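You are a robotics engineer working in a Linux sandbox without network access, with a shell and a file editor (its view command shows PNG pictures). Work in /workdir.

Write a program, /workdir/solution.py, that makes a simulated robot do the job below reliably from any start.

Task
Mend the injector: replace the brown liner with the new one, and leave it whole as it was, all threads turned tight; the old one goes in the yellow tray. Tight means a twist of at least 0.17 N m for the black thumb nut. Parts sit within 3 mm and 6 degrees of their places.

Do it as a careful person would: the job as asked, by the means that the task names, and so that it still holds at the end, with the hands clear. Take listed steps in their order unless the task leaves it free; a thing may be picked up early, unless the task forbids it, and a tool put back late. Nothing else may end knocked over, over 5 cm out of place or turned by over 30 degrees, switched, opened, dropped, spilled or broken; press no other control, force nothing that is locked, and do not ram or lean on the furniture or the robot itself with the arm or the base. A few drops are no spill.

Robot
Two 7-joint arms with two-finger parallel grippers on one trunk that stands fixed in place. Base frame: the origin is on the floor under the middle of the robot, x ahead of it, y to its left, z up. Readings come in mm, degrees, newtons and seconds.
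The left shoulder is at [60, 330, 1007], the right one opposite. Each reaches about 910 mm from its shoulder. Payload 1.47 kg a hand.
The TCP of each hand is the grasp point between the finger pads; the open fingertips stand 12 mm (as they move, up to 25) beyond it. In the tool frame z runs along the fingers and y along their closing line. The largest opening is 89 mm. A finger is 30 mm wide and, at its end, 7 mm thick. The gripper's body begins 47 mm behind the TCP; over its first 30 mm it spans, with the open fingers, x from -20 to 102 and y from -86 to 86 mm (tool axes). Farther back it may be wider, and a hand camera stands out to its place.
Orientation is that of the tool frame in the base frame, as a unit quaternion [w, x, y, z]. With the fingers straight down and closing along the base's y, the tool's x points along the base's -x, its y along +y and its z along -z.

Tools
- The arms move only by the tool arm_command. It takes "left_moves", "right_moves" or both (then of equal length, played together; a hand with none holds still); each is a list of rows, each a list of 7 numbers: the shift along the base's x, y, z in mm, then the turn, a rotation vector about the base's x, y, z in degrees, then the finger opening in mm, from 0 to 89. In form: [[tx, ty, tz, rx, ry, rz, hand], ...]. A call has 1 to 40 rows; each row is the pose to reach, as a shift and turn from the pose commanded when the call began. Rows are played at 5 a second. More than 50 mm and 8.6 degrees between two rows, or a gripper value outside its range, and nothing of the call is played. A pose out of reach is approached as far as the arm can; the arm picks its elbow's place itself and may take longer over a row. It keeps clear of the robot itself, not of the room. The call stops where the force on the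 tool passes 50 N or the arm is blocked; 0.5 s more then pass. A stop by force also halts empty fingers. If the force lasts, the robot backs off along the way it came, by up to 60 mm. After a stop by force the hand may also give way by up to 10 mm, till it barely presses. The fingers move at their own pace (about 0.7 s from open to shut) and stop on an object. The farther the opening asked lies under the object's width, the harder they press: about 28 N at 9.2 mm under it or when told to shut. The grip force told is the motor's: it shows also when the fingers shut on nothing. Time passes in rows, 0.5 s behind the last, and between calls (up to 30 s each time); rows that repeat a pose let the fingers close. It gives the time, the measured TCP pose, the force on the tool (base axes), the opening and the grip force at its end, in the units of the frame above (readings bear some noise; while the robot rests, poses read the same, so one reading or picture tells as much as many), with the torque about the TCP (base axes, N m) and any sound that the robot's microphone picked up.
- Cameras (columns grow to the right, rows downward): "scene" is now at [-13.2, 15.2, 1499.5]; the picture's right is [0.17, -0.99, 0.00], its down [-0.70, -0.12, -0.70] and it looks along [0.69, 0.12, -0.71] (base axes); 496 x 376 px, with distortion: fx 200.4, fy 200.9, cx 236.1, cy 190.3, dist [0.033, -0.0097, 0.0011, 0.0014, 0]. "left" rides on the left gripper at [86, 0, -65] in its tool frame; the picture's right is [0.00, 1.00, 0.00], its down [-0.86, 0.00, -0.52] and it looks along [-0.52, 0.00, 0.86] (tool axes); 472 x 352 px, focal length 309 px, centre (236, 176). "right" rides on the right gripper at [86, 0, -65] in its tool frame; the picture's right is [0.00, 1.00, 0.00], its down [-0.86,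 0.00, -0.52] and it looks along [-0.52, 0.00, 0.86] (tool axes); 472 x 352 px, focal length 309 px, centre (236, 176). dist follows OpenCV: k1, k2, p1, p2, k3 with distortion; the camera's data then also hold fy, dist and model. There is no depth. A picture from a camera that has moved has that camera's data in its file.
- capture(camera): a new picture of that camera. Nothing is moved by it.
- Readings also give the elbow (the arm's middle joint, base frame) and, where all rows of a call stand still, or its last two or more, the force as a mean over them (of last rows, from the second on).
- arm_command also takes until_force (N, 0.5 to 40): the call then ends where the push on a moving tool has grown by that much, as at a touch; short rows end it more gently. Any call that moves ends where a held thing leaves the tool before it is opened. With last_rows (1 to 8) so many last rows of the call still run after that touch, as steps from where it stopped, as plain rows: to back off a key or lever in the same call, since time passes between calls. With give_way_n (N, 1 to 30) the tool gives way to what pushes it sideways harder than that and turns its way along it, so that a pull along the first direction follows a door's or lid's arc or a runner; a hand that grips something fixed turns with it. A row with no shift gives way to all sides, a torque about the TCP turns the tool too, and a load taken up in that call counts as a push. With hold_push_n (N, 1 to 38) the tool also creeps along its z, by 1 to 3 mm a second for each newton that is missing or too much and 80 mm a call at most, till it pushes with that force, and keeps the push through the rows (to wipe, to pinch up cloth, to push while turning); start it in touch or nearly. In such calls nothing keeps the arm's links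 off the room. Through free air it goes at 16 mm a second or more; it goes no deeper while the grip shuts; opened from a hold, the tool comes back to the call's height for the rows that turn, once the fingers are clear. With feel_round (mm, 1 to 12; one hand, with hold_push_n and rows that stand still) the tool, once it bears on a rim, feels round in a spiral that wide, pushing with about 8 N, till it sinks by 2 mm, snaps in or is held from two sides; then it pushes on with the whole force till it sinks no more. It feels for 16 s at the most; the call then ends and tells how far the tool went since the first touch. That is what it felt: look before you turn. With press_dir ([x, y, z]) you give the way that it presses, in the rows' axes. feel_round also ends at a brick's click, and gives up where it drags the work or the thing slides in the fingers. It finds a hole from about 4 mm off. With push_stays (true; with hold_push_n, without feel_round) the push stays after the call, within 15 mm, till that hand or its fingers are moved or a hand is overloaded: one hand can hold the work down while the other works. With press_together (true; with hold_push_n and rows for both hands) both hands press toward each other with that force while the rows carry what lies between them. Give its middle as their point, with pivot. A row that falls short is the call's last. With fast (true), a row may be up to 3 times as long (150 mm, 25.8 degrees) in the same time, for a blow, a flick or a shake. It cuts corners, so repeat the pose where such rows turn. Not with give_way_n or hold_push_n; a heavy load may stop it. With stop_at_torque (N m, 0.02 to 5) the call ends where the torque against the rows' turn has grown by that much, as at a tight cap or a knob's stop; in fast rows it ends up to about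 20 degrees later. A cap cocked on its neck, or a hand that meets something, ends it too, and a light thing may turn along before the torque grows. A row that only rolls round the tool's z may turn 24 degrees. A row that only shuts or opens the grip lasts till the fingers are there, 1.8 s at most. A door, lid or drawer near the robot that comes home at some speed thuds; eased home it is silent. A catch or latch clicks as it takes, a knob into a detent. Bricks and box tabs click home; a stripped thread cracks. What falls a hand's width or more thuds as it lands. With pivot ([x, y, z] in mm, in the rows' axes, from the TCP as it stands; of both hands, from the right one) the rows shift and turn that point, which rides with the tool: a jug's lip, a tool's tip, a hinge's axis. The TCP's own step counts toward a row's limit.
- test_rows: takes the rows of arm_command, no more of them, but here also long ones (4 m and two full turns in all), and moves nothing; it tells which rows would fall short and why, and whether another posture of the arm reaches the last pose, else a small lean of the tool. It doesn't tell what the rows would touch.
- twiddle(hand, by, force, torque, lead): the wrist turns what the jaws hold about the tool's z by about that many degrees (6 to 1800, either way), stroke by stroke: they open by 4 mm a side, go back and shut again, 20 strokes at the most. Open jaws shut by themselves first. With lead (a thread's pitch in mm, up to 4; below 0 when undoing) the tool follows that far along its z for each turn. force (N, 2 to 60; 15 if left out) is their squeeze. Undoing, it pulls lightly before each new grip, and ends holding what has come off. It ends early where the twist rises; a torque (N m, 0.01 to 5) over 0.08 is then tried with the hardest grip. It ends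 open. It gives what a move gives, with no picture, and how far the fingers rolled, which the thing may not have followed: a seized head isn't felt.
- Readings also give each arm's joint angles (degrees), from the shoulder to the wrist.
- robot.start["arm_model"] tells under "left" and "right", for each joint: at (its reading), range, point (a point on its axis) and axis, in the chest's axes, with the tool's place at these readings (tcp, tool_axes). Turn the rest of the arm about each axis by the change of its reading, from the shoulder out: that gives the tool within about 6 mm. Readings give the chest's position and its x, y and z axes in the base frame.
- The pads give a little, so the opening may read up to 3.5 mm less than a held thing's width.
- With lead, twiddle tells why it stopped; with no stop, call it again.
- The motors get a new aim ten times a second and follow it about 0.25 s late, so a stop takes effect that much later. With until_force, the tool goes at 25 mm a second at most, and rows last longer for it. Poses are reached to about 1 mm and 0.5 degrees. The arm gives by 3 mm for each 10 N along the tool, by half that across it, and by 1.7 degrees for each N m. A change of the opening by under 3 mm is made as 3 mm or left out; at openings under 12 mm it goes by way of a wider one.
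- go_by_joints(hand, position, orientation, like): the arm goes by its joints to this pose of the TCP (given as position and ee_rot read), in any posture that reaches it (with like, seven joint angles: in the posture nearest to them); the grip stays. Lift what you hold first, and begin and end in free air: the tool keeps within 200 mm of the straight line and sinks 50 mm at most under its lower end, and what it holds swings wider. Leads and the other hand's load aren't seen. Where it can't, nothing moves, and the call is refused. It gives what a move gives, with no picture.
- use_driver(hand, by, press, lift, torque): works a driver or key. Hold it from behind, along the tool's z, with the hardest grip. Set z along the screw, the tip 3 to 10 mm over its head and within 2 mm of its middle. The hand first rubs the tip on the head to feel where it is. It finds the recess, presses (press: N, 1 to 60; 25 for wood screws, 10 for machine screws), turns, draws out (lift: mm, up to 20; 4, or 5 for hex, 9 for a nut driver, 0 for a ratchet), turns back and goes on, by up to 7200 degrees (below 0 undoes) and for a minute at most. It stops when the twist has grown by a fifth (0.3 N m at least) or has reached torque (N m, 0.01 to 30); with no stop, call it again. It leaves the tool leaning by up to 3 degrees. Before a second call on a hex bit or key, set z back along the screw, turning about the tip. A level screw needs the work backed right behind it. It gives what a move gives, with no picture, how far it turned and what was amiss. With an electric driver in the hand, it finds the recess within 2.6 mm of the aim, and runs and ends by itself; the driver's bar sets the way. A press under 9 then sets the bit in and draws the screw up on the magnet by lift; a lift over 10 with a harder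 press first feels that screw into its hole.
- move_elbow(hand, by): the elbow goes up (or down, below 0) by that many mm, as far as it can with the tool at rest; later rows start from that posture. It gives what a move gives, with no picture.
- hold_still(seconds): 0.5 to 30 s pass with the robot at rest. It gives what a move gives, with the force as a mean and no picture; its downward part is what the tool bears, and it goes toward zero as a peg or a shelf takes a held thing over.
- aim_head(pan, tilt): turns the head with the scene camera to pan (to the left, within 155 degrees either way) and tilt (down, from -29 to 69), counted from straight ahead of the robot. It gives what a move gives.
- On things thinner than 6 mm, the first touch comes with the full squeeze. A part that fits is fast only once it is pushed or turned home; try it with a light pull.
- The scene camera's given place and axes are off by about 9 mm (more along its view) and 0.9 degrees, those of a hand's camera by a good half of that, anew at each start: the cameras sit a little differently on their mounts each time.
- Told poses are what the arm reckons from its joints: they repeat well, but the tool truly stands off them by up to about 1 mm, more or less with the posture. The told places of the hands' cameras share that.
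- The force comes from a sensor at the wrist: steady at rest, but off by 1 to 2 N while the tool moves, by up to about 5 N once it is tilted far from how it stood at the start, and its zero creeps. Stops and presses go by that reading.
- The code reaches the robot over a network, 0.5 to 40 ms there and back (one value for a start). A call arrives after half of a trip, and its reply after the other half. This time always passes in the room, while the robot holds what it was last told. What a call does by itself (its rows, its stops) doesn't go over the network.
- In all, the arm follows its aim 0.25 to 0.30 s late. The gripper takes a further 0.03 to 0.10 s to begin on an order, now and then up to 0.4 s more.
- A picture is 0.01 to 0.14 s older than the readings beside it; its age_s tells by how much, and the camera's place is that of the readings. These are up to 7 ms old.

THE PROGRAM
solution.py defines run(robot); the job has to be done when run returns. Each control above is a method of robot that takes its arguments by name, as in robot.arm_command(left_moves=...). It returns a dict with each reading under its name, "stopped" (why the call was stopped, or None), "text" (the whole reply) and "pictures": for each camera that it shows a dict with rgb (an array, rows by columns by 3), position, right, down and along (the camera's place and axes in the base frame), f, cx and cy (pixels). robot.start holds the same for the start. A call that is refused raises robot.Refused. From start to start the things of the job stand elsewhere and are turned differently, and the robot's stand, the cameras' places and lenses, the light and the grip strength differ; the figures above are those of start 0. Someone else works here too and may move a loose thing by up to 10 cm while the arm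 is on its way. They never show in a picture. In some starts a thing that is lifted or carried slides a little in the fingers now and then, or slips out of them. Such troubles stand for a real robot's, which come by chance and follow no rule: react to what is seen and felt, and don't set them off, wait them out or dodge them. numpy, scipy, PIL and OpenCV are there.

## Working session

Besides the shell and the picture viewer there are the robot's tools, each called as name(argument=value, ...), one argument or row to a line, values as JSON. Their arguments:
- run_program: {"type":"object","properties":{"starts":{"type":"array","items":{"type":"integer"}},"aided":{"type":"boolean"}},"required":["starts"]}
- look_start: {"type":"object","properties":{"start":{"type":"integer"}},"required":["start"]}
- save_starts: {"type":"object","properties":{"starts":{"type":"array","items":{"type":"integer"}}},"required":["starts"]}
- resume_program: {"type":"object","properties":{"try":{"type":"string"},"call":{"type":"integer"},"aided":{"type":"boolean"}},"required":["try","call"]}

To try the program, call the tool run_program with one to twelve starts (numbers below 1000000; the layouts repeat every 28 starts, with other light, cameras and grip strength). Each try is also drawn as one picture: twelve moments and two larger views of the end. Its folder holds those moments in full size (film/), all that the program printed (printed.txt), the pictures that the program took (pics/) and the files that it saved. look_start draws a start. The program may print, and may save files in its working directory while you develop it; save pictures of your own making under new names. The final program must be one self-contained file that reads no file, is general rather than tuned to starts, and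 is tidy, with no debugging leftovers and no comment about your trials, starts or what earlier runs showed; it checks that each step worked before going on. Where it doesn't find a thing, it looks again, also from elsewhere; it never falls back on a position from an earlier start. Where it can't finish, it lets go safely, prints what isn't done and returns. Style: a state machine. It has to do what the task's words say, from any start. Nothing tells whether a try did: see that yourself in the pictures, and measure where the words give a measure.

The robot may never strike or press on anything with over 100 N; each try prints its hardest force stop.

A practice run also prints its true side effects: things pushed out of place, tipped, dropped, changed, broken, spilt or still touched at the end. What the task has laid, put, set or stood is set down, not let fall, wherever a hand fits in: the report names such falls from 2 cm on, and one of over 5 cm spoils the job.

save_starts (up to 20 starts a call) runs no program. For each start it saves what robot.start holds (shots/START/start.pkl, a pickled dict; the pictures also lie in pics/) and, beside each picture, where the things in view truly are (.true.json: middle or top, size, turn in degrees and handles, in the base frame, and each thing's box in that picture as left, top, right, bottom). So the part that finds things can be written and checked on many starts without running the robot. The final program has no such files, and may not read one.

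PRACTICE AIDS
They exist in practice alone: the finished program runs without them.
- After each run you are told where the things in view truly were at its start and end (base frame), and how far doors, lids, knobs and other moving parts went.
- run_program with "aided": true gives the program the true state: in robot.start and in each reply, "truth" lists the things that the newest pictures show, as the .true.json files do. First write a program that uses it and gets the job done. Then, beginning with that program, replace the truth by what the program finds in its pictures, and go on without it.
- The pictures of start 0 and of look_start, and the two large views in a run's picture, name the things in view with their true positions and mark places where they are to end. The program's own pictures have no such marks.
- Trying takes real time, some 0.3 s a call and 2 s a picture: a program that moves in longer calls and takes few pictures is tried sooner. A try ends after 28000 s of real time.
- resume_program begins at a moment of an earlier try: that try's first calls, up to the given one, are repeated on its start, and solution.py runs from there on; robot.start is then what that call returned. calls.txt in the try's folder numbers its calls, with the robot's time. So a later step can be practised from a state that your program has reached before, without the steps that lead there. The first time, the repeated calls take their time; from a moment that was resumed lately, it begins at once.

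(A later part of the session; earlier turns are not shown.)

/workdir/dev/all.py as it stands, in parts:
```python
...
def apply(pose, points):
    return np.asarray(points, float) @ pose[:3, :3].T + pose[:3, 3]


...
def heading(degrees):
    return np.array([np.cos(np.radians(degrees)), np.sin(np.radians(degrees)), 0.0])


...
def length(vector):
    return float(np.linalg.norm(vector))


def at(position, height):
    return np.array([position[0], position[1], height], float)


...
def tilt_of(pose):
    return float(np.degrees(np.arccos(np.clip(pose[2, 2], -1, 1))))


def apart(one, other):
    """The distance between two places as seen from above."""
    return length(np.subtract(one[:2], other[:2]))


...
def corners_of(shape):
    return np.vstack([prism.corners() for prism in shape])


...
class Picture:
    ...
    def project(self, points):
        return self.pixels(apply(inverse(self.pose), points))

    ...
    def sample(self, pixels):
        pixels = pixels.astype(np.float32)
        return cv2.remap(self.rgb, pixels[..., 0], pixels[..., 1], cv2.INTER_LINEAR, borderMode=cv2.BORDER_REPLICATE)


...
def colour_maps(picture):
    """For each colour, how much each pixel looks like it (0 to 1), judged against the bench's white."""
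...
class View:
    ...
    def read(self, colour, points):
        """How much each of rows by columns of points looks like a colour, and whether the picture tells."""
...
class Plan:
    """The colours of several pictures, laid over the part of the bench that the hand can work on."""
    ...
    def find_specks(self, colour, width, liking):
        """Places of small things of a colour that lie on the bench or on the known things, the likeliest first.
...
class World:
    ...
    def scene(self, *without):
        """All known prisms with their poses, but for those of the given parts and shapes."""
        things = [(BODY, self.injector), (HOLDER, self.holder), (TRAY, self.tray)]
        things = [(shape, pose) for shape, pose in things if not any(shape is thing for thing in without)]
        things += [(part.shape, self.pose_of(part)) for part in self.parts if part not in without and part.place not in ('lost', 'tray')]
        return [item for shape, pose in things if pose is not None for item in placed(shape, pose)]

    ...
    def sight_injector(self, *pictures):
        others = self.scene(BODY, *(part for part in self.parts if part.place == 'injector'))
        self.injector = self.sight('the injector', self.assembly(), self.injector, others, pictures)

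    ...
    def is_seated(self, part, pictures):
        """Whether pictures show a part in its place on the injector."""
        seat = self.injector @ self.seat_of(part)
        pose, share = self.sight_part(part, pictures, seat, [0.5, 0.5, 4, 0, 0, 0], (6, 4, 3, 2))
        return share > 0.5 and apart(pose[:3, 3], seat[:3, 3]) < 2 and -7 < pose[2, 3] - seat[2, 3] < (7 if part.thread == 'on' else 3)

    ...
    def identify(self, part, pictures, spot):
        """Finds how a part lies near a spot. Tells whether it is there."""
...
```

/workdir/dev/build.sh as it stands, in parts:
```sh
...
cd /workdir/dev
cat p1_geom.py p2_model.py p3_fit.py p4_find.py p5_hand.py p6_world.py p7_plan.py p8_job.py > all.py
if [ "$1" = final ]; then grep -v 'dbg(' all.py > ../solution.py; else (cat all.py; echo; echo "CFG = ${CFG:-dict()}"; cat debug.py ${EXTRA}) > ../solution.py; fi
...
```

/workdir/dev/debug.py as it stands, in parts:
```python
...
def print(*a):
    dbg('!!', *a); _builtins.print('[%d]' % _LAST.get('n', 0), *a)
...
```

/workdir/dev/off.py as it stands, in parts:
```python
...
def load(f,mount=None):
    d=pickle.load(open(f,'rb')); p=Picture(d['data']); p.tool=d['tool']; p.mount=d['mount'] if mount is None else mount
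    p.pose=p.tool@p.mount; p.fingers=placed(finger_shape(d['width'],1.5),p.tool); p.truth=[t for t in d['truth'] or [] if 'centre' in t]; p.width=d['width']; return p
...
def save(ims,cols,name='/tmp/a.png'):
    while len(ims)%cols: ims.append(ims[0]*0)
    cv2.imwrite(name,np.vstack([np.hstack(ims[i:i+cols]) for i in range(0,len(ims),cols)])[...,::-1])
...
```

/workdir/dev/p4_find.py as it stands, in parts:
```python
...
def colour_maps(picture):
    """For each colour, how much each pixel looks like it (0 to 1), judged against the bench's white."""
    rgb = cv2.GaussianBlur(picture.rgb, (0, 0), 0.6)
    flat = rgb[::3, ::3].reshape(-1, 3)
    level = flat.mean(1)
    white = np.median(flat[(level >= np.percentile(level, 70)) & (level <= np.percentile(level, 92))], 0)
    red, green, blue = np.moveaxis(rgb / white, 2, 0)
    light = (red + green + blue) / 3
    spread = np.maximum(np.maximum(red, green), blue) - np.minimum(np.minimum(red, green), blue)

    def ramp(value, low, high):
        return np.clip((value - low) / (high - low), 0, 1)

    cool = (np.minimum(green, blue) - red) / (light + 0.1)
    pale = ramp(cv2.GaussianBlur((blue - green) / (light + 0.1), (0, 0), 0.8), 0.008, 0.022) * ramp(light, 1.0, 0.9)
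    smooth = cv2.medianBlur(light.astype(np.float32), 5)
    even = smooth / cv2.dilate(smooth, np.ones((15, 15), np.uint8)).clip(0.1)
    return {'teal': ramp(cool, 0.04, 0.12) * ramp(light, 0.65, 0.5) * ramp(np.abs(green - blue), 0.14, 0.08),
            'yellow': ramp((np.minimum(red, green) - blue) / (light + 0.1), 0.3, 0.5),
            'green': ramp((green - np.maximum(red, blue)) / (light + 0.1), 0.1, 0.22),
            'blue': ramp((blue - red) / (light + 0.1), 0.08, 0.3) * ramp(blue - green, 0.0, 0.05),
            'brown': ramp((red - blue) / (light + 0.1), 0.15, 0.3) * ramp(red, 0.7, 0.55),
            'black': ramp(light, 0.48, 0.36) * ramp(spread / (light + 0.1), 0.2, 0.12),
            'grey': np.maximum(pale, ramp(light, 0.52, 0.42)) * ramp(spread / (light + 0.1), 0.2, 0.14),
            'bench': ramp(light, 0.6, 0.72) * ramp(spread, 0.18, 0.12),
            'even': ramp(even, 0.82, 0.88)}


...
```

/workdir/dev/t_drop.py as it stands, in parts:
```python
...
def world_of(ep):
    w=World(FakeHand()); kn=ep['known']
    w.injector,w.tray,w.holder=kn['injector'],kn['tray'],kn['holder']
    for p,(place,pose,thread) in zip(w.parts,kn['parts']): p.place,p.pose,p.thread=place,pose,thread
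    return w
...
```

```bash
cd /workdir/dev; cat > t_specks.py <<'EOF'
__name__='x'
exec(open('/workdir/dev/t_drop.py').read())
eps=pickle.load(open('/workdir/tmp/eps.pkl','rb'))
log=[]
def dbg(*a): log.append(a)
sel=[int(a) for a in sys.argv[1:]] or range(len(eps))
rooms={}
for i in sel:
    ep=eps[i]; w=world_of(ep); part=w.parts[ep['k']]
    ck=pickle.load(open(sorted(glob.glob(ep['run']+'/ck*.pkl'))[0],'rb')); w.room,w.margin,w.back=(ck['world'][k] for k in('room','margin','back'))
    pics=[load(f) for f in ep['high']]; focus=pics[0].tool[:3,3]
    t0=time.time(); log.clear()
    liking=-np.linalg.norm(Plan.GRID-at(focus,0),axis=2)/1000-10.0*(w.margin<2)
    sp=[s for s,_ in zip(Plan(pics,w.scene(part)).find_specks(part.colour,part.width,liking),range(4))]
    c=np.array(ep['t']['centre'])
    print(i,part.name[4:9],'went',round(apart(c,focus)),'z',c[2],'tilt',ep['t']['tilt'],'|',' | '.join('%s d%.0f dz%.0f s%.2f%s'%('*' if apart(s,c)<(40 if ep['k']>3 else 14) else ' ',apart(s,c),s[2]-c[2],l[2],' OUT' if l[3]<-5 else '') for s,l in zip(sp,log)),'%.1fs'%(time.time()-t0))
EOF
python3 t_specks.py
```

```text
0 first went 1 z 760.0 tilt 0 | * d1 dz-1 s0.85 |   d116 dz85 s0.25 |   d346 dz6 s0.33 |   d381 dz14 s0.28 1.7s
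1 first went 16 z 772.0 tilt 0 | * d1 dz4 s0.86 |   d273 dz-19 s0.81 |   d298 dz-19 s0.82 |   d206 dz32 s0.58 1.6s
2 secon went 200 z 762.0 tilt 90 |   d197 dz-9 s0.87 | * d0 dz-3 s0.88 |   d137 dz-9 s0.76 |   d48 dz42 s0.59 1.4s
3 first went 12 z 760.0 tilt 0 | * d1 dz-1 s0.90 |   d226 dz6 s0.68 |   d197 dz44 s0.59 |   d90 dz42 s0.33 1.7s
4 secon went 155 z 760.0 tilt 180 |   d181 dz-1 s0.91 | * d2 dz-7 s0.91 |   d77 dz44 s0.55 |   d154 dz32 s0.47 1.4s
5 first went 58 z 760.0 tilt 180 | * d1 dz-7 s0.86 |   d125 dz44 s0.62 |   d145 dz44 s0.62 |   d173 dz79 s0.51 1.7s
6 secon went 104 z 851.0 tilt 0 |   d191 dz-98 s0.86 | * d0 dz1 s0.87 |   d317 dz-47 s0.68 |   d257 dz-47 s0.61 1.4s
7 first went 3 z 772.0 tilt 180 | * d3 dz-8 s0.91 |   d257 dz20 s0.73 |   d281 dz10 s0.74 |   d303 dz-13 s0.67 1.6s
8 secon went 33 z 760.0 tilt 180 |   d89 dz4 s0.91 | * d2 dz-7 s0.87 |   d317 dz22 s0.78 |   d249 dz44 s0.64 1.3s
9 first went 3 z 760.0 tilt 0 | * d1 dz-1 s0.85 |   d293 dz44 s0.60 |   d158 dz79 s0.35 |   d116 dz85 s0.28 1.6s
10 first went 1 z 851.0 tilt 0 | * d3 dz1 s0.87 |   d313 dz-47 s0.72 |   d340 dz-98 s0.52 |   d362 dz-77 s0.52 1.6s
11 first went 21 z 760.0 tilt 180 | * d3 dz-7 s0.91 |   d66 dz24 s0.47 |   d283 dz22 s0.55 |   d171 dz6 s0.44 1.6s
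12 secon went 22 z 772.0 tilt 180 | * d2 dz-8 s0.87 |   d96 dz-19 s0.77 |   d61 dz4 s0.28 |   d356 dz10 s0.56 1.5s
13 head went 30 z 768.0 tilt 0 | * d1 dz14 s0.53 1.3s
14 seal  went 50 z 766.0 tilt 0 | * d1 dz4 s0.83 |   d207 dz-7 s0.80 |   d45 dz26 s0.33 |   d85 dz-2 s0.31 1.2s
15 brown went 63 z 753.0 tilt 90 |   d90 dz10 s0.92 |   d182 dz10 s0.91 |   d149 dz17 s0.83 |   d217 dz10 s0.87 1.1s
16 new l went 178 z 753.0 tilt 90 | * d16 dz0 s0.97 | * d30 dz0 s0.96 |   d228 dz10 s0.49 |   d254 dz10 s0.49 1.2s
17 head went 3 z 768.0 tilt 0 | * d2 dz14 s0.52 |   d390 dz14 s0.50 |   d437 dz-9 s0.69 OUT 1.3s
18 seal  went 10 z 754.0 tilt 0 | * d2 dz-1 s0.81 |   d329 dz5 s0.95 |   d283 dz38 s0.86 |   d360 dz28 s0.88 1.4s
19 brown went 74 z 753.0 tilt 90 | * d34 dz17 s0.89 |   d124 dz10 s0.86 | * d26 dz0 s0.83 |   d352 dz0 s0.99 1.2s
20 new l went 2 z 805.0 tilt 0 | * d1 dz24 s0.94 |   d82 dz-42 s0.51 |   d71 dz-42 s0.48 |   d71 dz-42 s0.44 1.2s
21 head went 2 z 768.0 tilt 0 | * d1 dz14 s0.51 |   d304 dz24 s0.41 |   d339 dz-15 s0.44 |   d349 dz-2 s0.61 OUT 1.3s
22 seal  went 52 z 766.0 tilt 0 | * d1 dz-2 s0.87 |   d355 dz0 s0.94 |   d349 dz-7 s0.90 |   d305 dz38 s0.85 1.3s
23 brown went 71 z 753.0 tilt 90 |   d90 dz4 s0.94 |   d178 dz4 s0.99 |   d218 dz10 s0.88 |   d152 dz17 s0.83 1.1s
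24 new l went 25 z 753.0 tilt 90 | * d10 dz0 s0.95 | * d36 dz0 s0.91 |   d165 dz10 s0.62 |   d185 dz10 s0.58 1.1s
25 head went 15 z 768.0 tilt 0 | * d1 dz14 s0.52 1.2s
26 seal  went 18 z 765.0 tilt 0 | * d0 dz1 s0.70 |   d341 dz27 s0.86 |   d134 dz20 s0.34 |   d298 dz39 s0.50 1.3s
27 brown went 65 z 753.0 tilt 90 |   d125 dz10 s0.91 | * d33 dz0 s0.84 |   d203 dz17 s0.93 |   d123 dz17 s0.83 1.2s
28 new l went 2 z 805.0 tilt 0 | * d1 dz24 s0.95 |   d86 dz-42 s0.64 |   d72 dz-42 s0.61 |   d55 dz-42 s0.51 1.3s
29 head went 2 z 768.0 tilt 0 | * d0 dz14 s0.50 1.3s
30 seal  went 19 z 754.0 tilt 0 | * d1 dz-1 s0.72 |   d310 dz38 s0.84 |   d99 dz38 s0.48 |   d244 dz-1 s0.48 1.3s
31 brown went 100 z 753.0 tilt 90 |   d203 dz51 s0.88 |   d208 dz10 s0.81 |   d246 dz51 s0.88 |   d275 dz51 s0.87 1.3s
32 new l went 10 z 829.0 tilt 90 | * d10 dz0 s0.97 | * d36 dz-14 s0.63 |   d81 dz-66 s0.60 |   d80 dz-66 s0.60 1.3s
33 head went 0 z 768.0 tilt 0 | * d0 dz14 s0.50 |   d337 dz6 s0.55 |   d291 dz36 s0.43 1.3s
34 seal  went 10 z 754.0 tilt 0 | * d1 dz-1 s0.83 |   d289 dz5 s0.94 |   d231 dz50 s0.82 |   d311 dz20 s0.89 1.3s
35 brown went 18 z 757.0 tilt 90 | * d38 dz0 s0.97 | * d23 dz0 s0.90 |   d81 dz13 s0.93 |   d82 dz13 s0.89 1.2s
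36 new l went 29 z 765.0 tilt 90 | * d8 dz-2 s0.99 | * d37 dz-2 s0.98 |   d70 dz-2 s0.56 |   d87 dz-2 s0.44 1.1s
37 head went 2 z 768.0 tilt 0 | * d0 dz14 s0.51 |   d206 dz36 s0.34 1.4s
38 seal  went 0 z 754.0 tilt 0 | * d1 dz-1 s0.85 |   d239 dz38 s0.79 |   d237 dz50 s0.75 |   d95 dz60 s0.61 1.4s
39 brown went 67 z 753.0 tilt 90 |   d86 dz4 s0.92 |   d188 dz17 s0.90 |   d394 dz6 s0.98 |   d339 dz51 s0.88 1.2s
40 new l went 1 z 805.0 tilt 0 | * d1 dz24 s0.95 |   d61 dz-42 s0.72 |   d68 dz-42 s0.61 |   d77 dz-42 s0.57 1.2s
41 head went 2 z 768.0 tilt 0 | * d1 dz14 s0.52 |   d389 dz-15 s0.64 |   d344 dz14 s0.54 |   d299 dz36 s0.41 1.3s
42 seal  went 199 z 758.0 tilt 90 | * d4 dz-5 s0.87 |   d201 dz24 s0.89 |   d223 dz34 s0.70 |   d157 dz46 s0.66 1.3s
43 brown went 46 z 753.0 tilt 90 |   d115 dz4 s0.94 |   d281 dz0 s0.97 |   d294 dz0 s0.98 |   d298 dz0 s0.98 1.2s
44 new l went 38 z 801.0 tilt 0 | * d1 dz-24 s0.92 |   d438 dz3 s0.81 |   d79 dz-38 s0.43 |   d56 dz-38 s0.38 1.3s
45 head went 88 z 763.0 tilt 100 | * d13 dz-4 s0.52 1.5s
46 seal  went 24 z 754.0 tilt 0 | * d1 dz-1 s0.85 |   d216 dz12 s0.79 |   d199 dz38 s0.80 |   d241 dz38 s0.82 1.4s
47 brown went 31 z 753.0 tilt 90 |   d108 dz10 s0.94 |   d333 dz0 s0.99 |   d287 dz21 s0.94 |   d287 dz39 s0.91 1.3s
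48 new l went 2 z 805.0 tilt 0 | * d1 dz24 s0.94 |   d60 dz-42 s0.56 |   d65 dz-42 s0.55 |   d71 dz-42 s0.43 1.3s
49 head went 0 z 768.0 tilt 0 | * d1 dz14 s0.51 1.2s
50 seal  went 16 z 754.0 tilt 0 | * d1 dz-1 s0.75 |   d77 dz48 s0.38 |   d253 dz-1 s0.55 |   d306 dz20 s0.56 1.3s
51 brown went 98 z 753.0 tilt 90 |   d105 dz17 s0.89 |   d191 dz17 s0.89 |   d244 dz10 s0.83 |   d401 dz13 s0.95 1.2s
52 new l went 1 z 805.0 tilt 0 | * d2 dz24 s0.92 |   d66 dz-42 s0.54 |   d81 dz-42 s0.52 |   d66 dz-42 s0.46 1.3s
```

```bash
cd /workdir/dev; cat > /tmp/t.py <<'EOF'
__name__='x'
exec(open('/workdir/dev/t_drop.py').read())
eps=pickle.load(open('/workdir/tmp/eps.pkl','rb'))
ims=[]
for i in (15,31,35,43):
    ep=eps[i]; c=np.array(ep['t']['centre'],float)
    ps=[load(f) for f in ep['high']]
    p=min(ps,key=lambda p:length(p.project(c)-[236,120]))
    m=colour_maps(p)
    ims+= [p.rgb.astype('u1'), np.repeat((m['brown']*255).astype('u1')[...,None],3,2)]
    rgb=cv2.GaussianBlur(p.rgb,(0,0),0.6); flat=rgb[::3,::3].reshape(-1,3); level=flat.mean(1); white=np.median(flat[(level >= np.percentile(level, 70)) & (level <= np.percentile(level, 92))], 0)
    pts=c+np.outer(np.linspace(-25,25,5),heading(ep['t']['yaw']+0))
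    for ang in (0,90):
        pts=c+np.outer(np.linspace(-25,25,5),heading(ep['t']['yaw']+ang))
        print(i,ang,(p.sample(p.project(pts)[None])[0]/white).round(2).tolist())
    b=(rgb/white)[m['brown']>0.8]; print(' all brown',np.percentile(b[:,1]/b[:,0],[5,25,50,75,95]),np.percentile(b[:,2]/b[:,0],[5,25,50,75,95]))
save(ims,4)
EOF
python3 /tmp/t.py | sed 's/\([0-9]\.[0-9][0-9]\)[0-9]*/\1/g'
```

```text
15 0 [[0.64, 0.64, 0.66], [0.31, 0.33, 0.34], [0.31, 0.25, 0.23], [0.83, 0.83, 0.85], [0.73, 0.74, 0.73]]
15 90 [[0.41, 0.37, 0.37], [0.28, 0.25, 0.23], [0.31, 0.25, 0.23], [0.36, 0.28, 0.23], [0.37, 0.28, 0.23]]
 all brown [0.75 0.76 0.77 0.79 0.82] [0.06 0.09 0.12 0.19 0.4 ]
31 0 [[0.99, 1.0, 1.0], [1.02, 1.02, 1.02], [0.37, 0.31, 0.27], [1.02, 1.02, 1.03], [1.00, 1.01, 1.00]]
31 90 [[0.43, 0.37, 0.34], [0.40, 0.34, 0.30], [0.37, 0.31, 0.27], [0.33, 0.27, 0.23], [0.31, 0.25, 0.23]]
 all brown [0.35 0.63 0.85 0.94 0.96] [0.05 0.41 0.58 0.65 0.7 ]
35 0 [[0.98, 0.83, 0.41], [0.98, 0.83, 0.43], [0.61, 0.54, 0.51], [0.87, 0.75, 0.41], [0.51, 0.40, 0.09]]
35 90 [[0.43, 0.33, 0.25], [0.57, 0.49, 0.46], [0.61, 0.54, 0.51], [0.50, 0.43, 0.40], [0.37, 0.28, 0.23]]
 all brown [0.73 0.75 0.78 0.81 0.89] [0.04 0.08 0.16 0.41 0.65]
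43 0 [[0.60, 0.47, 0.15], [0.89, 0.79, 0.47], [0.51, 0.44, 0.43], [0.89, 0.89, 0.91], [0.92, 0.92, 0.92]]
43 90 [[0.40, 0.31, 0.25], [0.40, 0.33, 0.28], [0.51, 0.44, 0.43], [0.58, 0.52, 0.51], [0.51, 0.43, 0.41]]
 all brown [0.44 0.75 0.81 0.85 0.93] [0.04 0.13 0.29 0.54 0.67]
```

View /tmp/a.png

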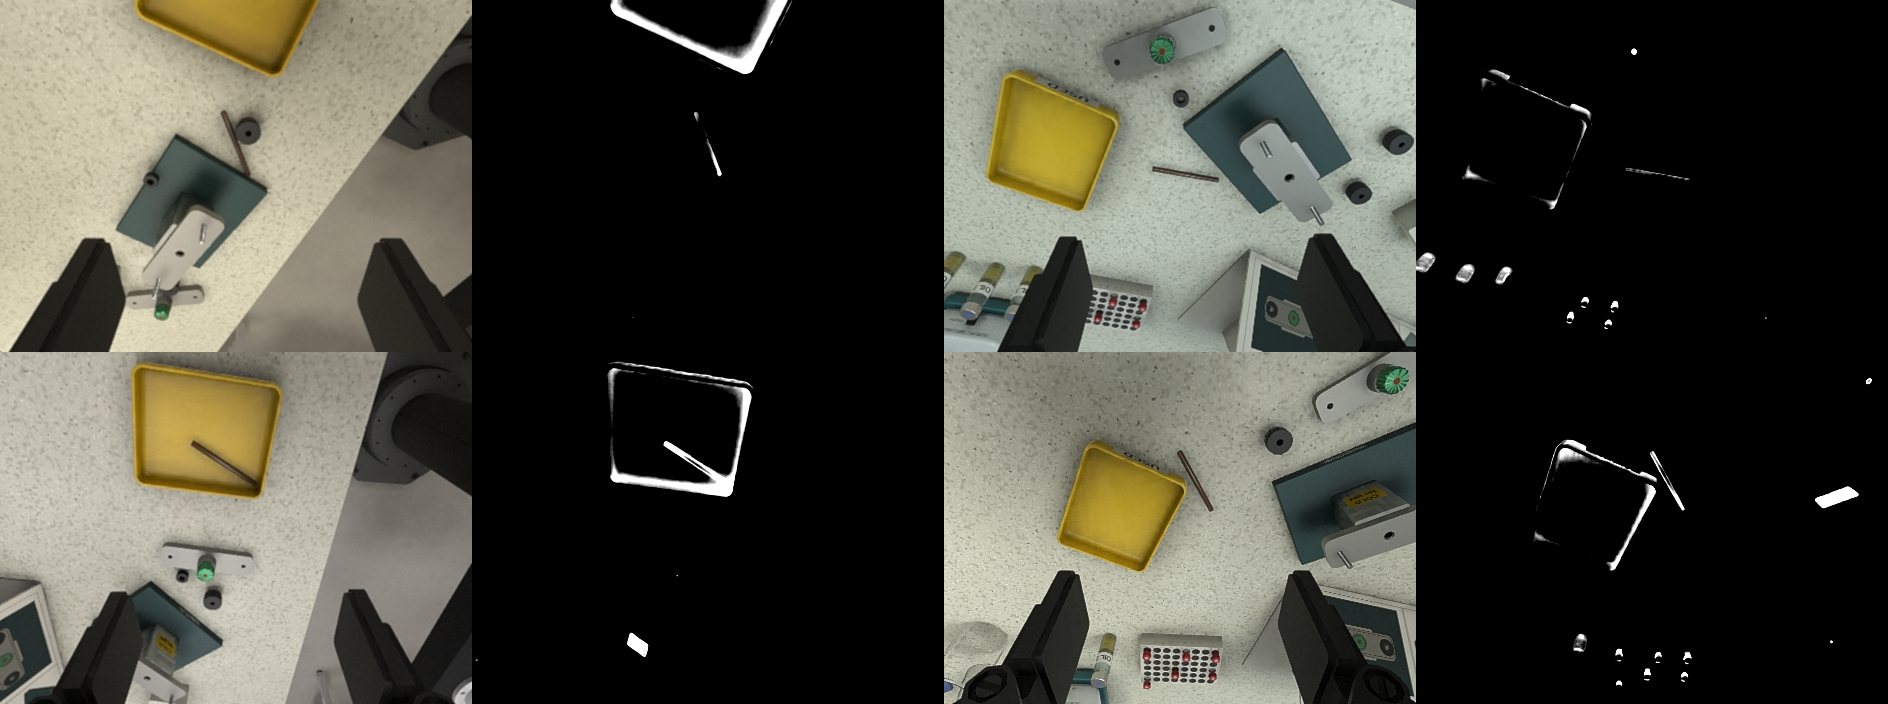

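```bash
cd /workdir/dev; python3 - <<'EOF'
s=open('p4_find.py').read()
s=s.replace("""    pale = ramp(cv2""","""    warm, ruddy = ((red - other) / (light + 0.1) for other in (blue, green))
    pale = ramp(cv2""")
s=s.replace("""'brown': ramp((red - blue) / (light + 0.1), 0.15, 0.3) * ramp(red, 0.7, 0.55),""",
"""'brown': ramp(warm, 0.06, 0.13) * ramp(warm, 0.55, 0.42) * ramp(ruddy, 0.03, 0.08) * ramp(red, 0.72, 0.6),""")
open('p4_find.py','w').write(s)
EOF
python3 /tmp/t.py >/dev/null; python3 t_specks.py 15 19 23 27 31 35 39 43 47 51
```

```text
15 brown went 63 z 753.0 tilt 90 | * d31 dz0 s0.87 | * d24 dz0 s0.90 |   d312 dz51 s0.55 |   d92 dz6 s0.31 1.4s
19 brown went 74 z 753.0 tilt 90 | * d25 dz0 s0.94 |   d388 dz0 s0.95 | * d22 dz0 s0.67 |   d372 dz0 s0.91 1.3s
23 brown went 71 z 753.0 tilt 90 | * d30 dz0 s0.91 | * d21 dz0 s0.90 |   d354 dz0 s0.93 |   d344 dz0 s0.92 1.3s
27 brown went 65 z 753.0 tilt 90 | * d26 dz0 s0.90 | * d29 dz0 s0.89 |   d274 dz39 s0.81 |   d305 dz51 s0.80 1.3s
31 brown went 100 z 753.0 tilt 90 | * d17 dz0 s0.91 | * d33 dz0 s0.84 |   d278 dz51 s0.67 |   d120 dz6 s0.37 1.2s
35 brown went 18 z 757.0 tilt 90 | * d9 dz0 s0.66 |   d336 dz2 s0.87 |   d333 dz25 s0.86 |   d308 dz9 s0.79 1.3s
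39 brown went 67 z 753.0 tilt 90 | * d31 dz0 s0.86 | * d33 dz0 s0.83 |   d407 dz21 s0.80 |   d355 dz39 s0.69 1.2s
43 brown went 46 z 753.0 tilt 90 | * d29 dz0 s0.91 | * d32 dz0 s0.89 |   d290 dz0 s0.93 |   d310 dz6 s0.86 1.3s
47 brown went 31 z 753.0 tilt 90 | * d15 dz0 s0.92 | * d32 dz0 s0.90 |   d281 dz21 s0.82 |   d301 dz21 s0.80 1.3s
51 brown went 98 z 753.0 tilt 90 | * d25 dz0 s0.85 | * d34 dz0 s0.79 |   d453 dz13 s0.93 |   d398 dz51 s0.83 1.3s
```

```bash
cd /workdir/dev; cat > t_ident.py <<'EOF'
__name__='x'
exec(open('/workdir/dev/t_drop.py').read())
eps=pickle.load(open('/workdir/tmp/eps.pkl','rb'))
def dbg(*a): pass
kind=sys.argv[1]
sel=[int(a) for a in sys.argv[2:]] or range(len(eps))
for i in sel:
    ep=eps[i]; w=world_of(ep); part=w.parts[ep['k']]
    pics=[load(f) for k in kind.split('+') for f in ep[k]]; c=np.array(ep['t']['centre'],float)
    rng=np.random.default_rng(i)
    spot=c+rng.normal(size=3)*[2,2,4]
    if ep['k']==2: spot=c+[0,0,12]
    if ep['k']>3 and ep['t']['tilt']==90: spot=spot+heading(ep['t']['yaw']+90)*28
    fits=[]
    sp=w.sight_part
    def rec(*a,**k):
        r=sp(*a,**k); fits.append(r); return r
    w.sight_part=rec
    t0=time.time()
    if apart(spot,w.injector[:3,3])<90:
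        try: w.sight_injector(*pics)
        except Trouble as e: print('  inj',e)
        seated=w.is_seated(part,pics); s='SEATED' if seated else 'ns%.2f'%fits[-1][1]; fits.clear()
    else: s=''
    ok=w.identify(part,pics,spot)
    mid=(corners_of(part.shape).min(0)+corners_of(part.shape).max(0))/2
    def err(pose):
        cs=apply(pose,corners_of(part.shape)); return length(apply(pose,mid)-c)
    def tl(pose): return min(tilt_of(pose),180-tilt_of(pose)) if part.reversible else tilt_of(pose)
    good=ok and abs(tl(part.pose)-ep['t']['tilt'])<6 and err(part.pose)<2.5
    print('  ' if good else 'XX',i,part.name[4:9],'z',c[2],'tilt',ep['t']['tilt'],s,'->',('t%.0f e%.1f'%(tl(part.pose),err(part.pose)) if ok else None),'|',' '.join('(t%.0f e%.0f %.2f)'%(tl(p),err(p),sh) for p,sh in sorted(fits,key=lambda f:-f[1])[:4]),'%.0fs'%(time.time()-t0),flush=True)
EOF
export OMP_NUM_THREADS=1 OPENBLAS_NUM_THREADS=1; python3 t_ident.py close > /tmp/c.txt & python3 t_ident.py oblique > /tmp/o.txt; wait; cat /tmp/c.txt; echo; grep XX /tmp/o.txt
```

```text
XX 0 first z 760.0 tilt 0  -> None | (t64 e4 0.55) (t61 e3 0.52) (t57 e3 0.50) (t67 e3 0.48) 5s
XX 1 first z 772.0 tilt 0 ns0.18 -> None | (t147 e7 0.57) (t101 e5 0.45) (t108 e6 0.44) (t87 e5 0.41) 8s
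   2 secon z 762.0 tilt 90  -> t90 e0.9 | (t90 e1 0.84) 3s
XX 3 first z 760.0 tilt 0  -> t7 e0.8 | (t7 e1 0.93) (t176 e6 0.91) (t143 e6 0.57) (t112 e5 0.51) 6s
   4 secon z 760.0 tilt 180  -> t178 e0.4 | (t178 e0 0.98) (t79 e3 0.63) (t79 e2 0.58) (t72 e2 0.58) 4s
   5 first z 760.0 tilt 180  -> t179 e0.5 | (t179 e1 0.99) (t176 e0 0.99) (t177 e0 0.98) (t89 e3 0.49) 5s
XX 6 secon z 851.0 tilt 0 SEATED -> None | (t71 e4 0.43) (t55 e3 0.41) (t75 e5 0.38) (t77 e4 0.37) 7s
XX 7 first z 772.0 tilt 180 ns0.14 -> None | (t161 e1 0.60) (t75 e2 0.51) (t74 e2 0.44) (t159 e1 0.42) 7s
   8 secon z 760.0 tilt 180  -> t178 e0.8 | (t178 e1 1.00) (t178 e1 0.99) (t68 e3 0.53) (t75 e4 0.52) 5s
   9 first z 760.0 tilt 0  -> t4 e0.7 | (t4 e1 0.90) (t27 e3 0.61) (t66 e4 0.52) (t66 e3 0.52) 5s
XX 10 first z 851.0 tilt 0 SEATED -> None | (t127 e6 0.50) (t76 e5 0.41) (t50 e4 0.40) (t51 e4 0.39) 7s
   11 first z 760.0 tilt 180  -> t177 e1.9 | (t177 e2 0.86) (t176 e2 0.85) (t64 e5 0.56) (t68 e4 0.48) 6s
   12 secon z 772.0 tilt 180 ns0.08 -> t175 e0.8 | (t175 e1 0.80) (t45 e4 0.60) (t147 e4 0.52) (t89 e3 0.51) 6s
XX 13 head z 768.0 tilt 0  -> None | (t13 e3 0.28) (t112 e17 0.15) (t53 e9 0.15) (t76 e14 0.14) 7s
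   14 seal  z 766.0 tilt 0 ns0.08 -> t3 e0.4 | (t3 e0 0.71) (t4 e0 0.69) (t35 e1 0.57) (t32 e1 0.56) 4s
   15 brown z 753.0 tilt 90  -> t90 e0.6 | (t90 e1 0.94) (t90 e3 0.83) 3s
   16 new l z 753.0 tilt 90  -> t90 e0.4 | (t90 e0 1.00) (t90 e0 0.99) 3s
   17 head z 768.0 tilt 0  -> t0 e0.9 | (t0 e1 0.76) (t132 e21 0.21) (t40 e8 0.17) (t55 e11 0.17) 6s
   18 seal  z 754.0 tilt 0  -> t4 e1.2 | (t4 e1 1.00) (t3 e1 1.00) (t1 e1 1.00) 4s
   19 brown z 753.0 tilt 90  -> t90 e1.1 | (t90 e1 0.99) (t90 e1 0.99) 3s
XX 20 new l z 805.0 tilt 0 SEATED -> None | (t31 e14 0.48) (t24 e14 0.43) (t24 e18 0.36) (t25 e19 0.29) 4s
   21 head z 768.0 tilt 0  -> t0 e0.3 | (t0 e0 0.85) (t12 e4 0.36) (t72 e14 0.19) (t49 e10 0.18) 7s
XX 22 seal  z 766.0 tilt 0 ns0.09 -> t6 e0.6 | (t6 e1 0.72) (t25 e0 0.62) (t86 e1 0.49) (t89 e5 0.48) 4s
   23 brown z 753.0 tilt 90  -> t90 e0.8 | (t90 e1 1.00) (t90 e1 1.00) 3s
   24 new l z 753.0 tilt 90  -> t90 e0.5 | (t90 e0 1.00) (t90 e0 1.00) 3s
   25 head z 768.0 tilt 0  -> t0 e0.2 | (t0 e0 0.75) (t130 e18 0.21) (t93 e13 0.17) (t86 e16 0.15) 7s
XX 26 seal  z 765.0 tilt 0  -> t58 e1.1 | (t58 e1 0.76) (t59 e1 0.76) (t64 e1 0.72) (t62 e1 0.70) 4s
   27 brown z 753.0 tilt 90 ns0.19 -> t90 e0.3 | (t90 e0 0.99) (t90 e11 0.86) 4s
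XX 28 new l z 805.0 tilt 0 SEATED -> None | (t13 e8 0.51) (t35 e29 0.42) (t25 e18 0.35) (t43 e21 0.21) 4s
   29 head z 768.0 tilt 0  -> t0 e0.7 | (t0 e1 0.71) (t19 e6 0.23) (t31 e8 0.20) (t129 e22 0.19) 7s
   30 seal  z 754.0 tilt 0  -> t5 e1.1 | (t5 e1 1.00) (t2 e1 1.00) (t4 e1 1.00) (t87 e1 0.54) 4s
   31 brown z 753.0 tilt 90 ns0.28 -> t89 e0.7 | (t89 e1 1.00) (t90 e6 0.89) 4s
   32 new l z 829.0 tilt 90 ns0.11 -> t90 e0.5 | (t90 e0 0.89) (t90 e4 0.78) 4s
   33 head z 768.0 tilt 0  -> t0 e0.4 | (t0 e0 0.74) (t120 e22 0.24) (t60 e11 0.17) (t79 e16 0.15) 7s
   34 seal  z 754.0 tilt 0  -> t1 e0.6 | (t1 e1 1.00) (t3 e1 1.00) 4s
XX 35 brown z 757.0 tilt 90  -> t89 e8.9 | (t89 e9 0.92) (t89 e13 0.88) (t75 e24 0.68) (t90 e24 0.66) 4s
   36 new l z 765.0 tilt 90 ns0.16 -> t90 e1.0 | (t90 e1 0.93) (t90 e5 0.80) 4s
   37 head z 768.0 tilt 0  -> t0 e0.6 | (t0 e1 0.61) (t37 e9 0.15) (t42 e8 0.14) (t87 e17 0.10) 9s
   38 seal  z 754.0 tilt 0  -> t2 e0.6 | (t2 e1 0.95) (t3 e1 0.95) 4s
   39 brown z 753.0 tilt 90  -> t90 e0.9 | (t90 e1 1.00) (t90 e6 0.89) 3s
XX 40 new l z 805.0 tilt 0 SEATED -> None | (t33 e18 0.46) (t23 e13 0.44) (t13 e14 0.30) (t23 e21 0.29) 4s
   41 head z 768.0 tilt 0  -> t0 e0.8 | (t0 e1 0.78) (t130 e21 0.26) (t129 e20 0.23) (t26 e6 0.22) 7s
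   42 seal  z 758.0 tilt 90  -> t90 e0.9 | (t90 e1 1.00) (t90 e1 1.00) 4s
   43 brown z 753.0 tilt 90  -> t90 e0.5 | (t90 e1 0.98) (t90 e8 0.85) 4s
   44 new l z 801.0 tilt 0 ns0.27 -> t0 e1.3 | (t0 e1 0.88) (t0 e1 0.88) (t8 e6 0.63) 4s
XX 45 head z 763.0 tilt 100  -> None | (t101 e2 0.57) 8s
   46 seal  z 754.0 tilt 0  -> t3 e1.0 | (t3 e1 1.00) (t8 e1 1.00) (t1 e1 1.00) (t11 e1 0.90) 4s
   47 brown z 753.0 tilt 90  -> t90 e0.8 | (t90 e1 1.00) (t90 e12 0.86) 3s
XX 48 new l z 805.0 tilt 0 SEATED -> t7 e4.3 | (t7 e4 0.68) (t41 e22 0.31) (t43 e28 0.30) (t53 e29 0.21) 4s
XX 49 head z 768.0 tilt 0  -> None | (t1 e0 0.24) (t27 e6 0.16) (t40 e9 0.14) (t60 e11 0.13) 8s
   50 seal  z 754.0 tilt 0  -> t0 e1.0 | (t0 e1 1.00) (t0 e1 1.00) (t78 e1 0.65) (t81 e1 0.65) 4s
XX 51 brown z 753.0 tilt 90  -> t90 e8.0 | (t90 e8 0.83) (t89 e16 0.75) 3s
XX 52 new l z 805.0 tilt 0 SEATED -> None | (t22 e16 0.38) (t30 e11 0.32) (t22 e23 0.27) (t26 e23 0.27) 4s

XX 0 first z 760.0 tilt 0  -> t80 e4.4 | (t80 e4 0.60) (t79 e4 0.57) (t78 e4 0.57) (t77 e4 0.55) 5s
XX 1 first z 772.0 tilt 0 ns0.16 -> t7 e0.6 | (t7 e1 0.78) (t73 e4 0.55) (t122 e5 0.54) (t77 e4 0.52) 7s
XX 3 first z 760.0 tilt 0  -> t163 e6.2 | (t163 e6 0.77) (t119 e5 0.59) (t116 e5 0.55) (t82 e4 0.54) 5s
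XX 6 secon z 851.0 tilt 0 SEATED -> None | (t69 e4 0.53) (t65 e3 0.50) (t117 e5 0.50) (t60 e4 0.48) 7s
XX 9 first z 760.0 tilt 0  -> t71 e4.1 | (t71 e4 0.62) (t76 e4 0.58) (t90 e4 0.58) (t88 e4 0.55) 5s
XX 10 first z 851.0 tilt 0 SEATED -> None | (t111 e5 0.52) (t135 e4 0.49) (t135 e4 0.47) (t108 e4 0.46) 7s
XX 14 seal  z 766.0 tilt 0 ns0.14 -> t8 e0.8 | (t8 e1 0.83) (t20 e1 0.69) (t49 e1 0.65) (t83 e2 0.65) 4s
XX 17 head z 768.0 tilt 0  -> None | (t3 e2 0.41) (t107 e17 0.33) (t134 e17 0.28) (t130 e17 0.23) 6s
XX 20 new l z 805.0 tilt 0 SEATED -> t10 e5.9 | (t10 e6 0.79) (t21 e17 0.38) (t28 e14 0.37) (t31 e23 0.36) 4s
XX 22 seal  z 766.0 tilt 0 ns0.20 -> t13 e0.9 | (t13 e1 0.83) (t31 e1 0.64) (t38 e1 0.64) (t36 e1 0.62) 4s
XX 26 seal  z 765.0 tilt 0  -> t55 e1.0 | (t55 e1 0.75) (t73 e1 0.71) (t61 e1 0.71) (t79 e2 0.70) 4s
XX 27 brown z 753.0 tilt 90 ns0.32 -> t90 e11.4 | (t90 e11 0.86) (t90 e13 0.84) 4s
XX 28 new l z 805.0 tilt 0 SEATED -> None | (t31 e17 0.43) (t33 e21 0.41) (t21 e14 0.41) (t29 e23 0.39) 4s
XX 35 brown z 757.0 tilt 90  -> t90 e11.0 | (t90 e11 0.90) (t90 e11 0.90) (t85 e25 0.65) (t79 e41 0.58) 4s
XX 38 seal  z 754.0 tilt 0  -> t29 e1.4 | (t29 e1 0.85) (t61 e1 0.80) 4s
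XX 40 new l z 805.0 tilt 0 SEATED -> None | (t14 e12 0.37) (t16 e17 0.35) (t25 e18 0.30) (t24 e16 0.29) 4s
XX 43 brown z 753.0 tilt 90  -> t90 e11.3 | (t90 e11 0.87) (t90 e14 0.83) 4s
XX 48 new l z 805.0 tilt 0 SEATED -> None | (t47 e20 0.50) (t12 e16 0.44) (t42 e23 0.40) (t33 e24 0.37) 4s
XX 52 new l z 805.0 tilt 0 SEATED -> t5 e3.3 | (t5 e3 0.85) (t21 e13 0.54) (t27 e15 0.37) (t24 e17 0.35) 4s
```

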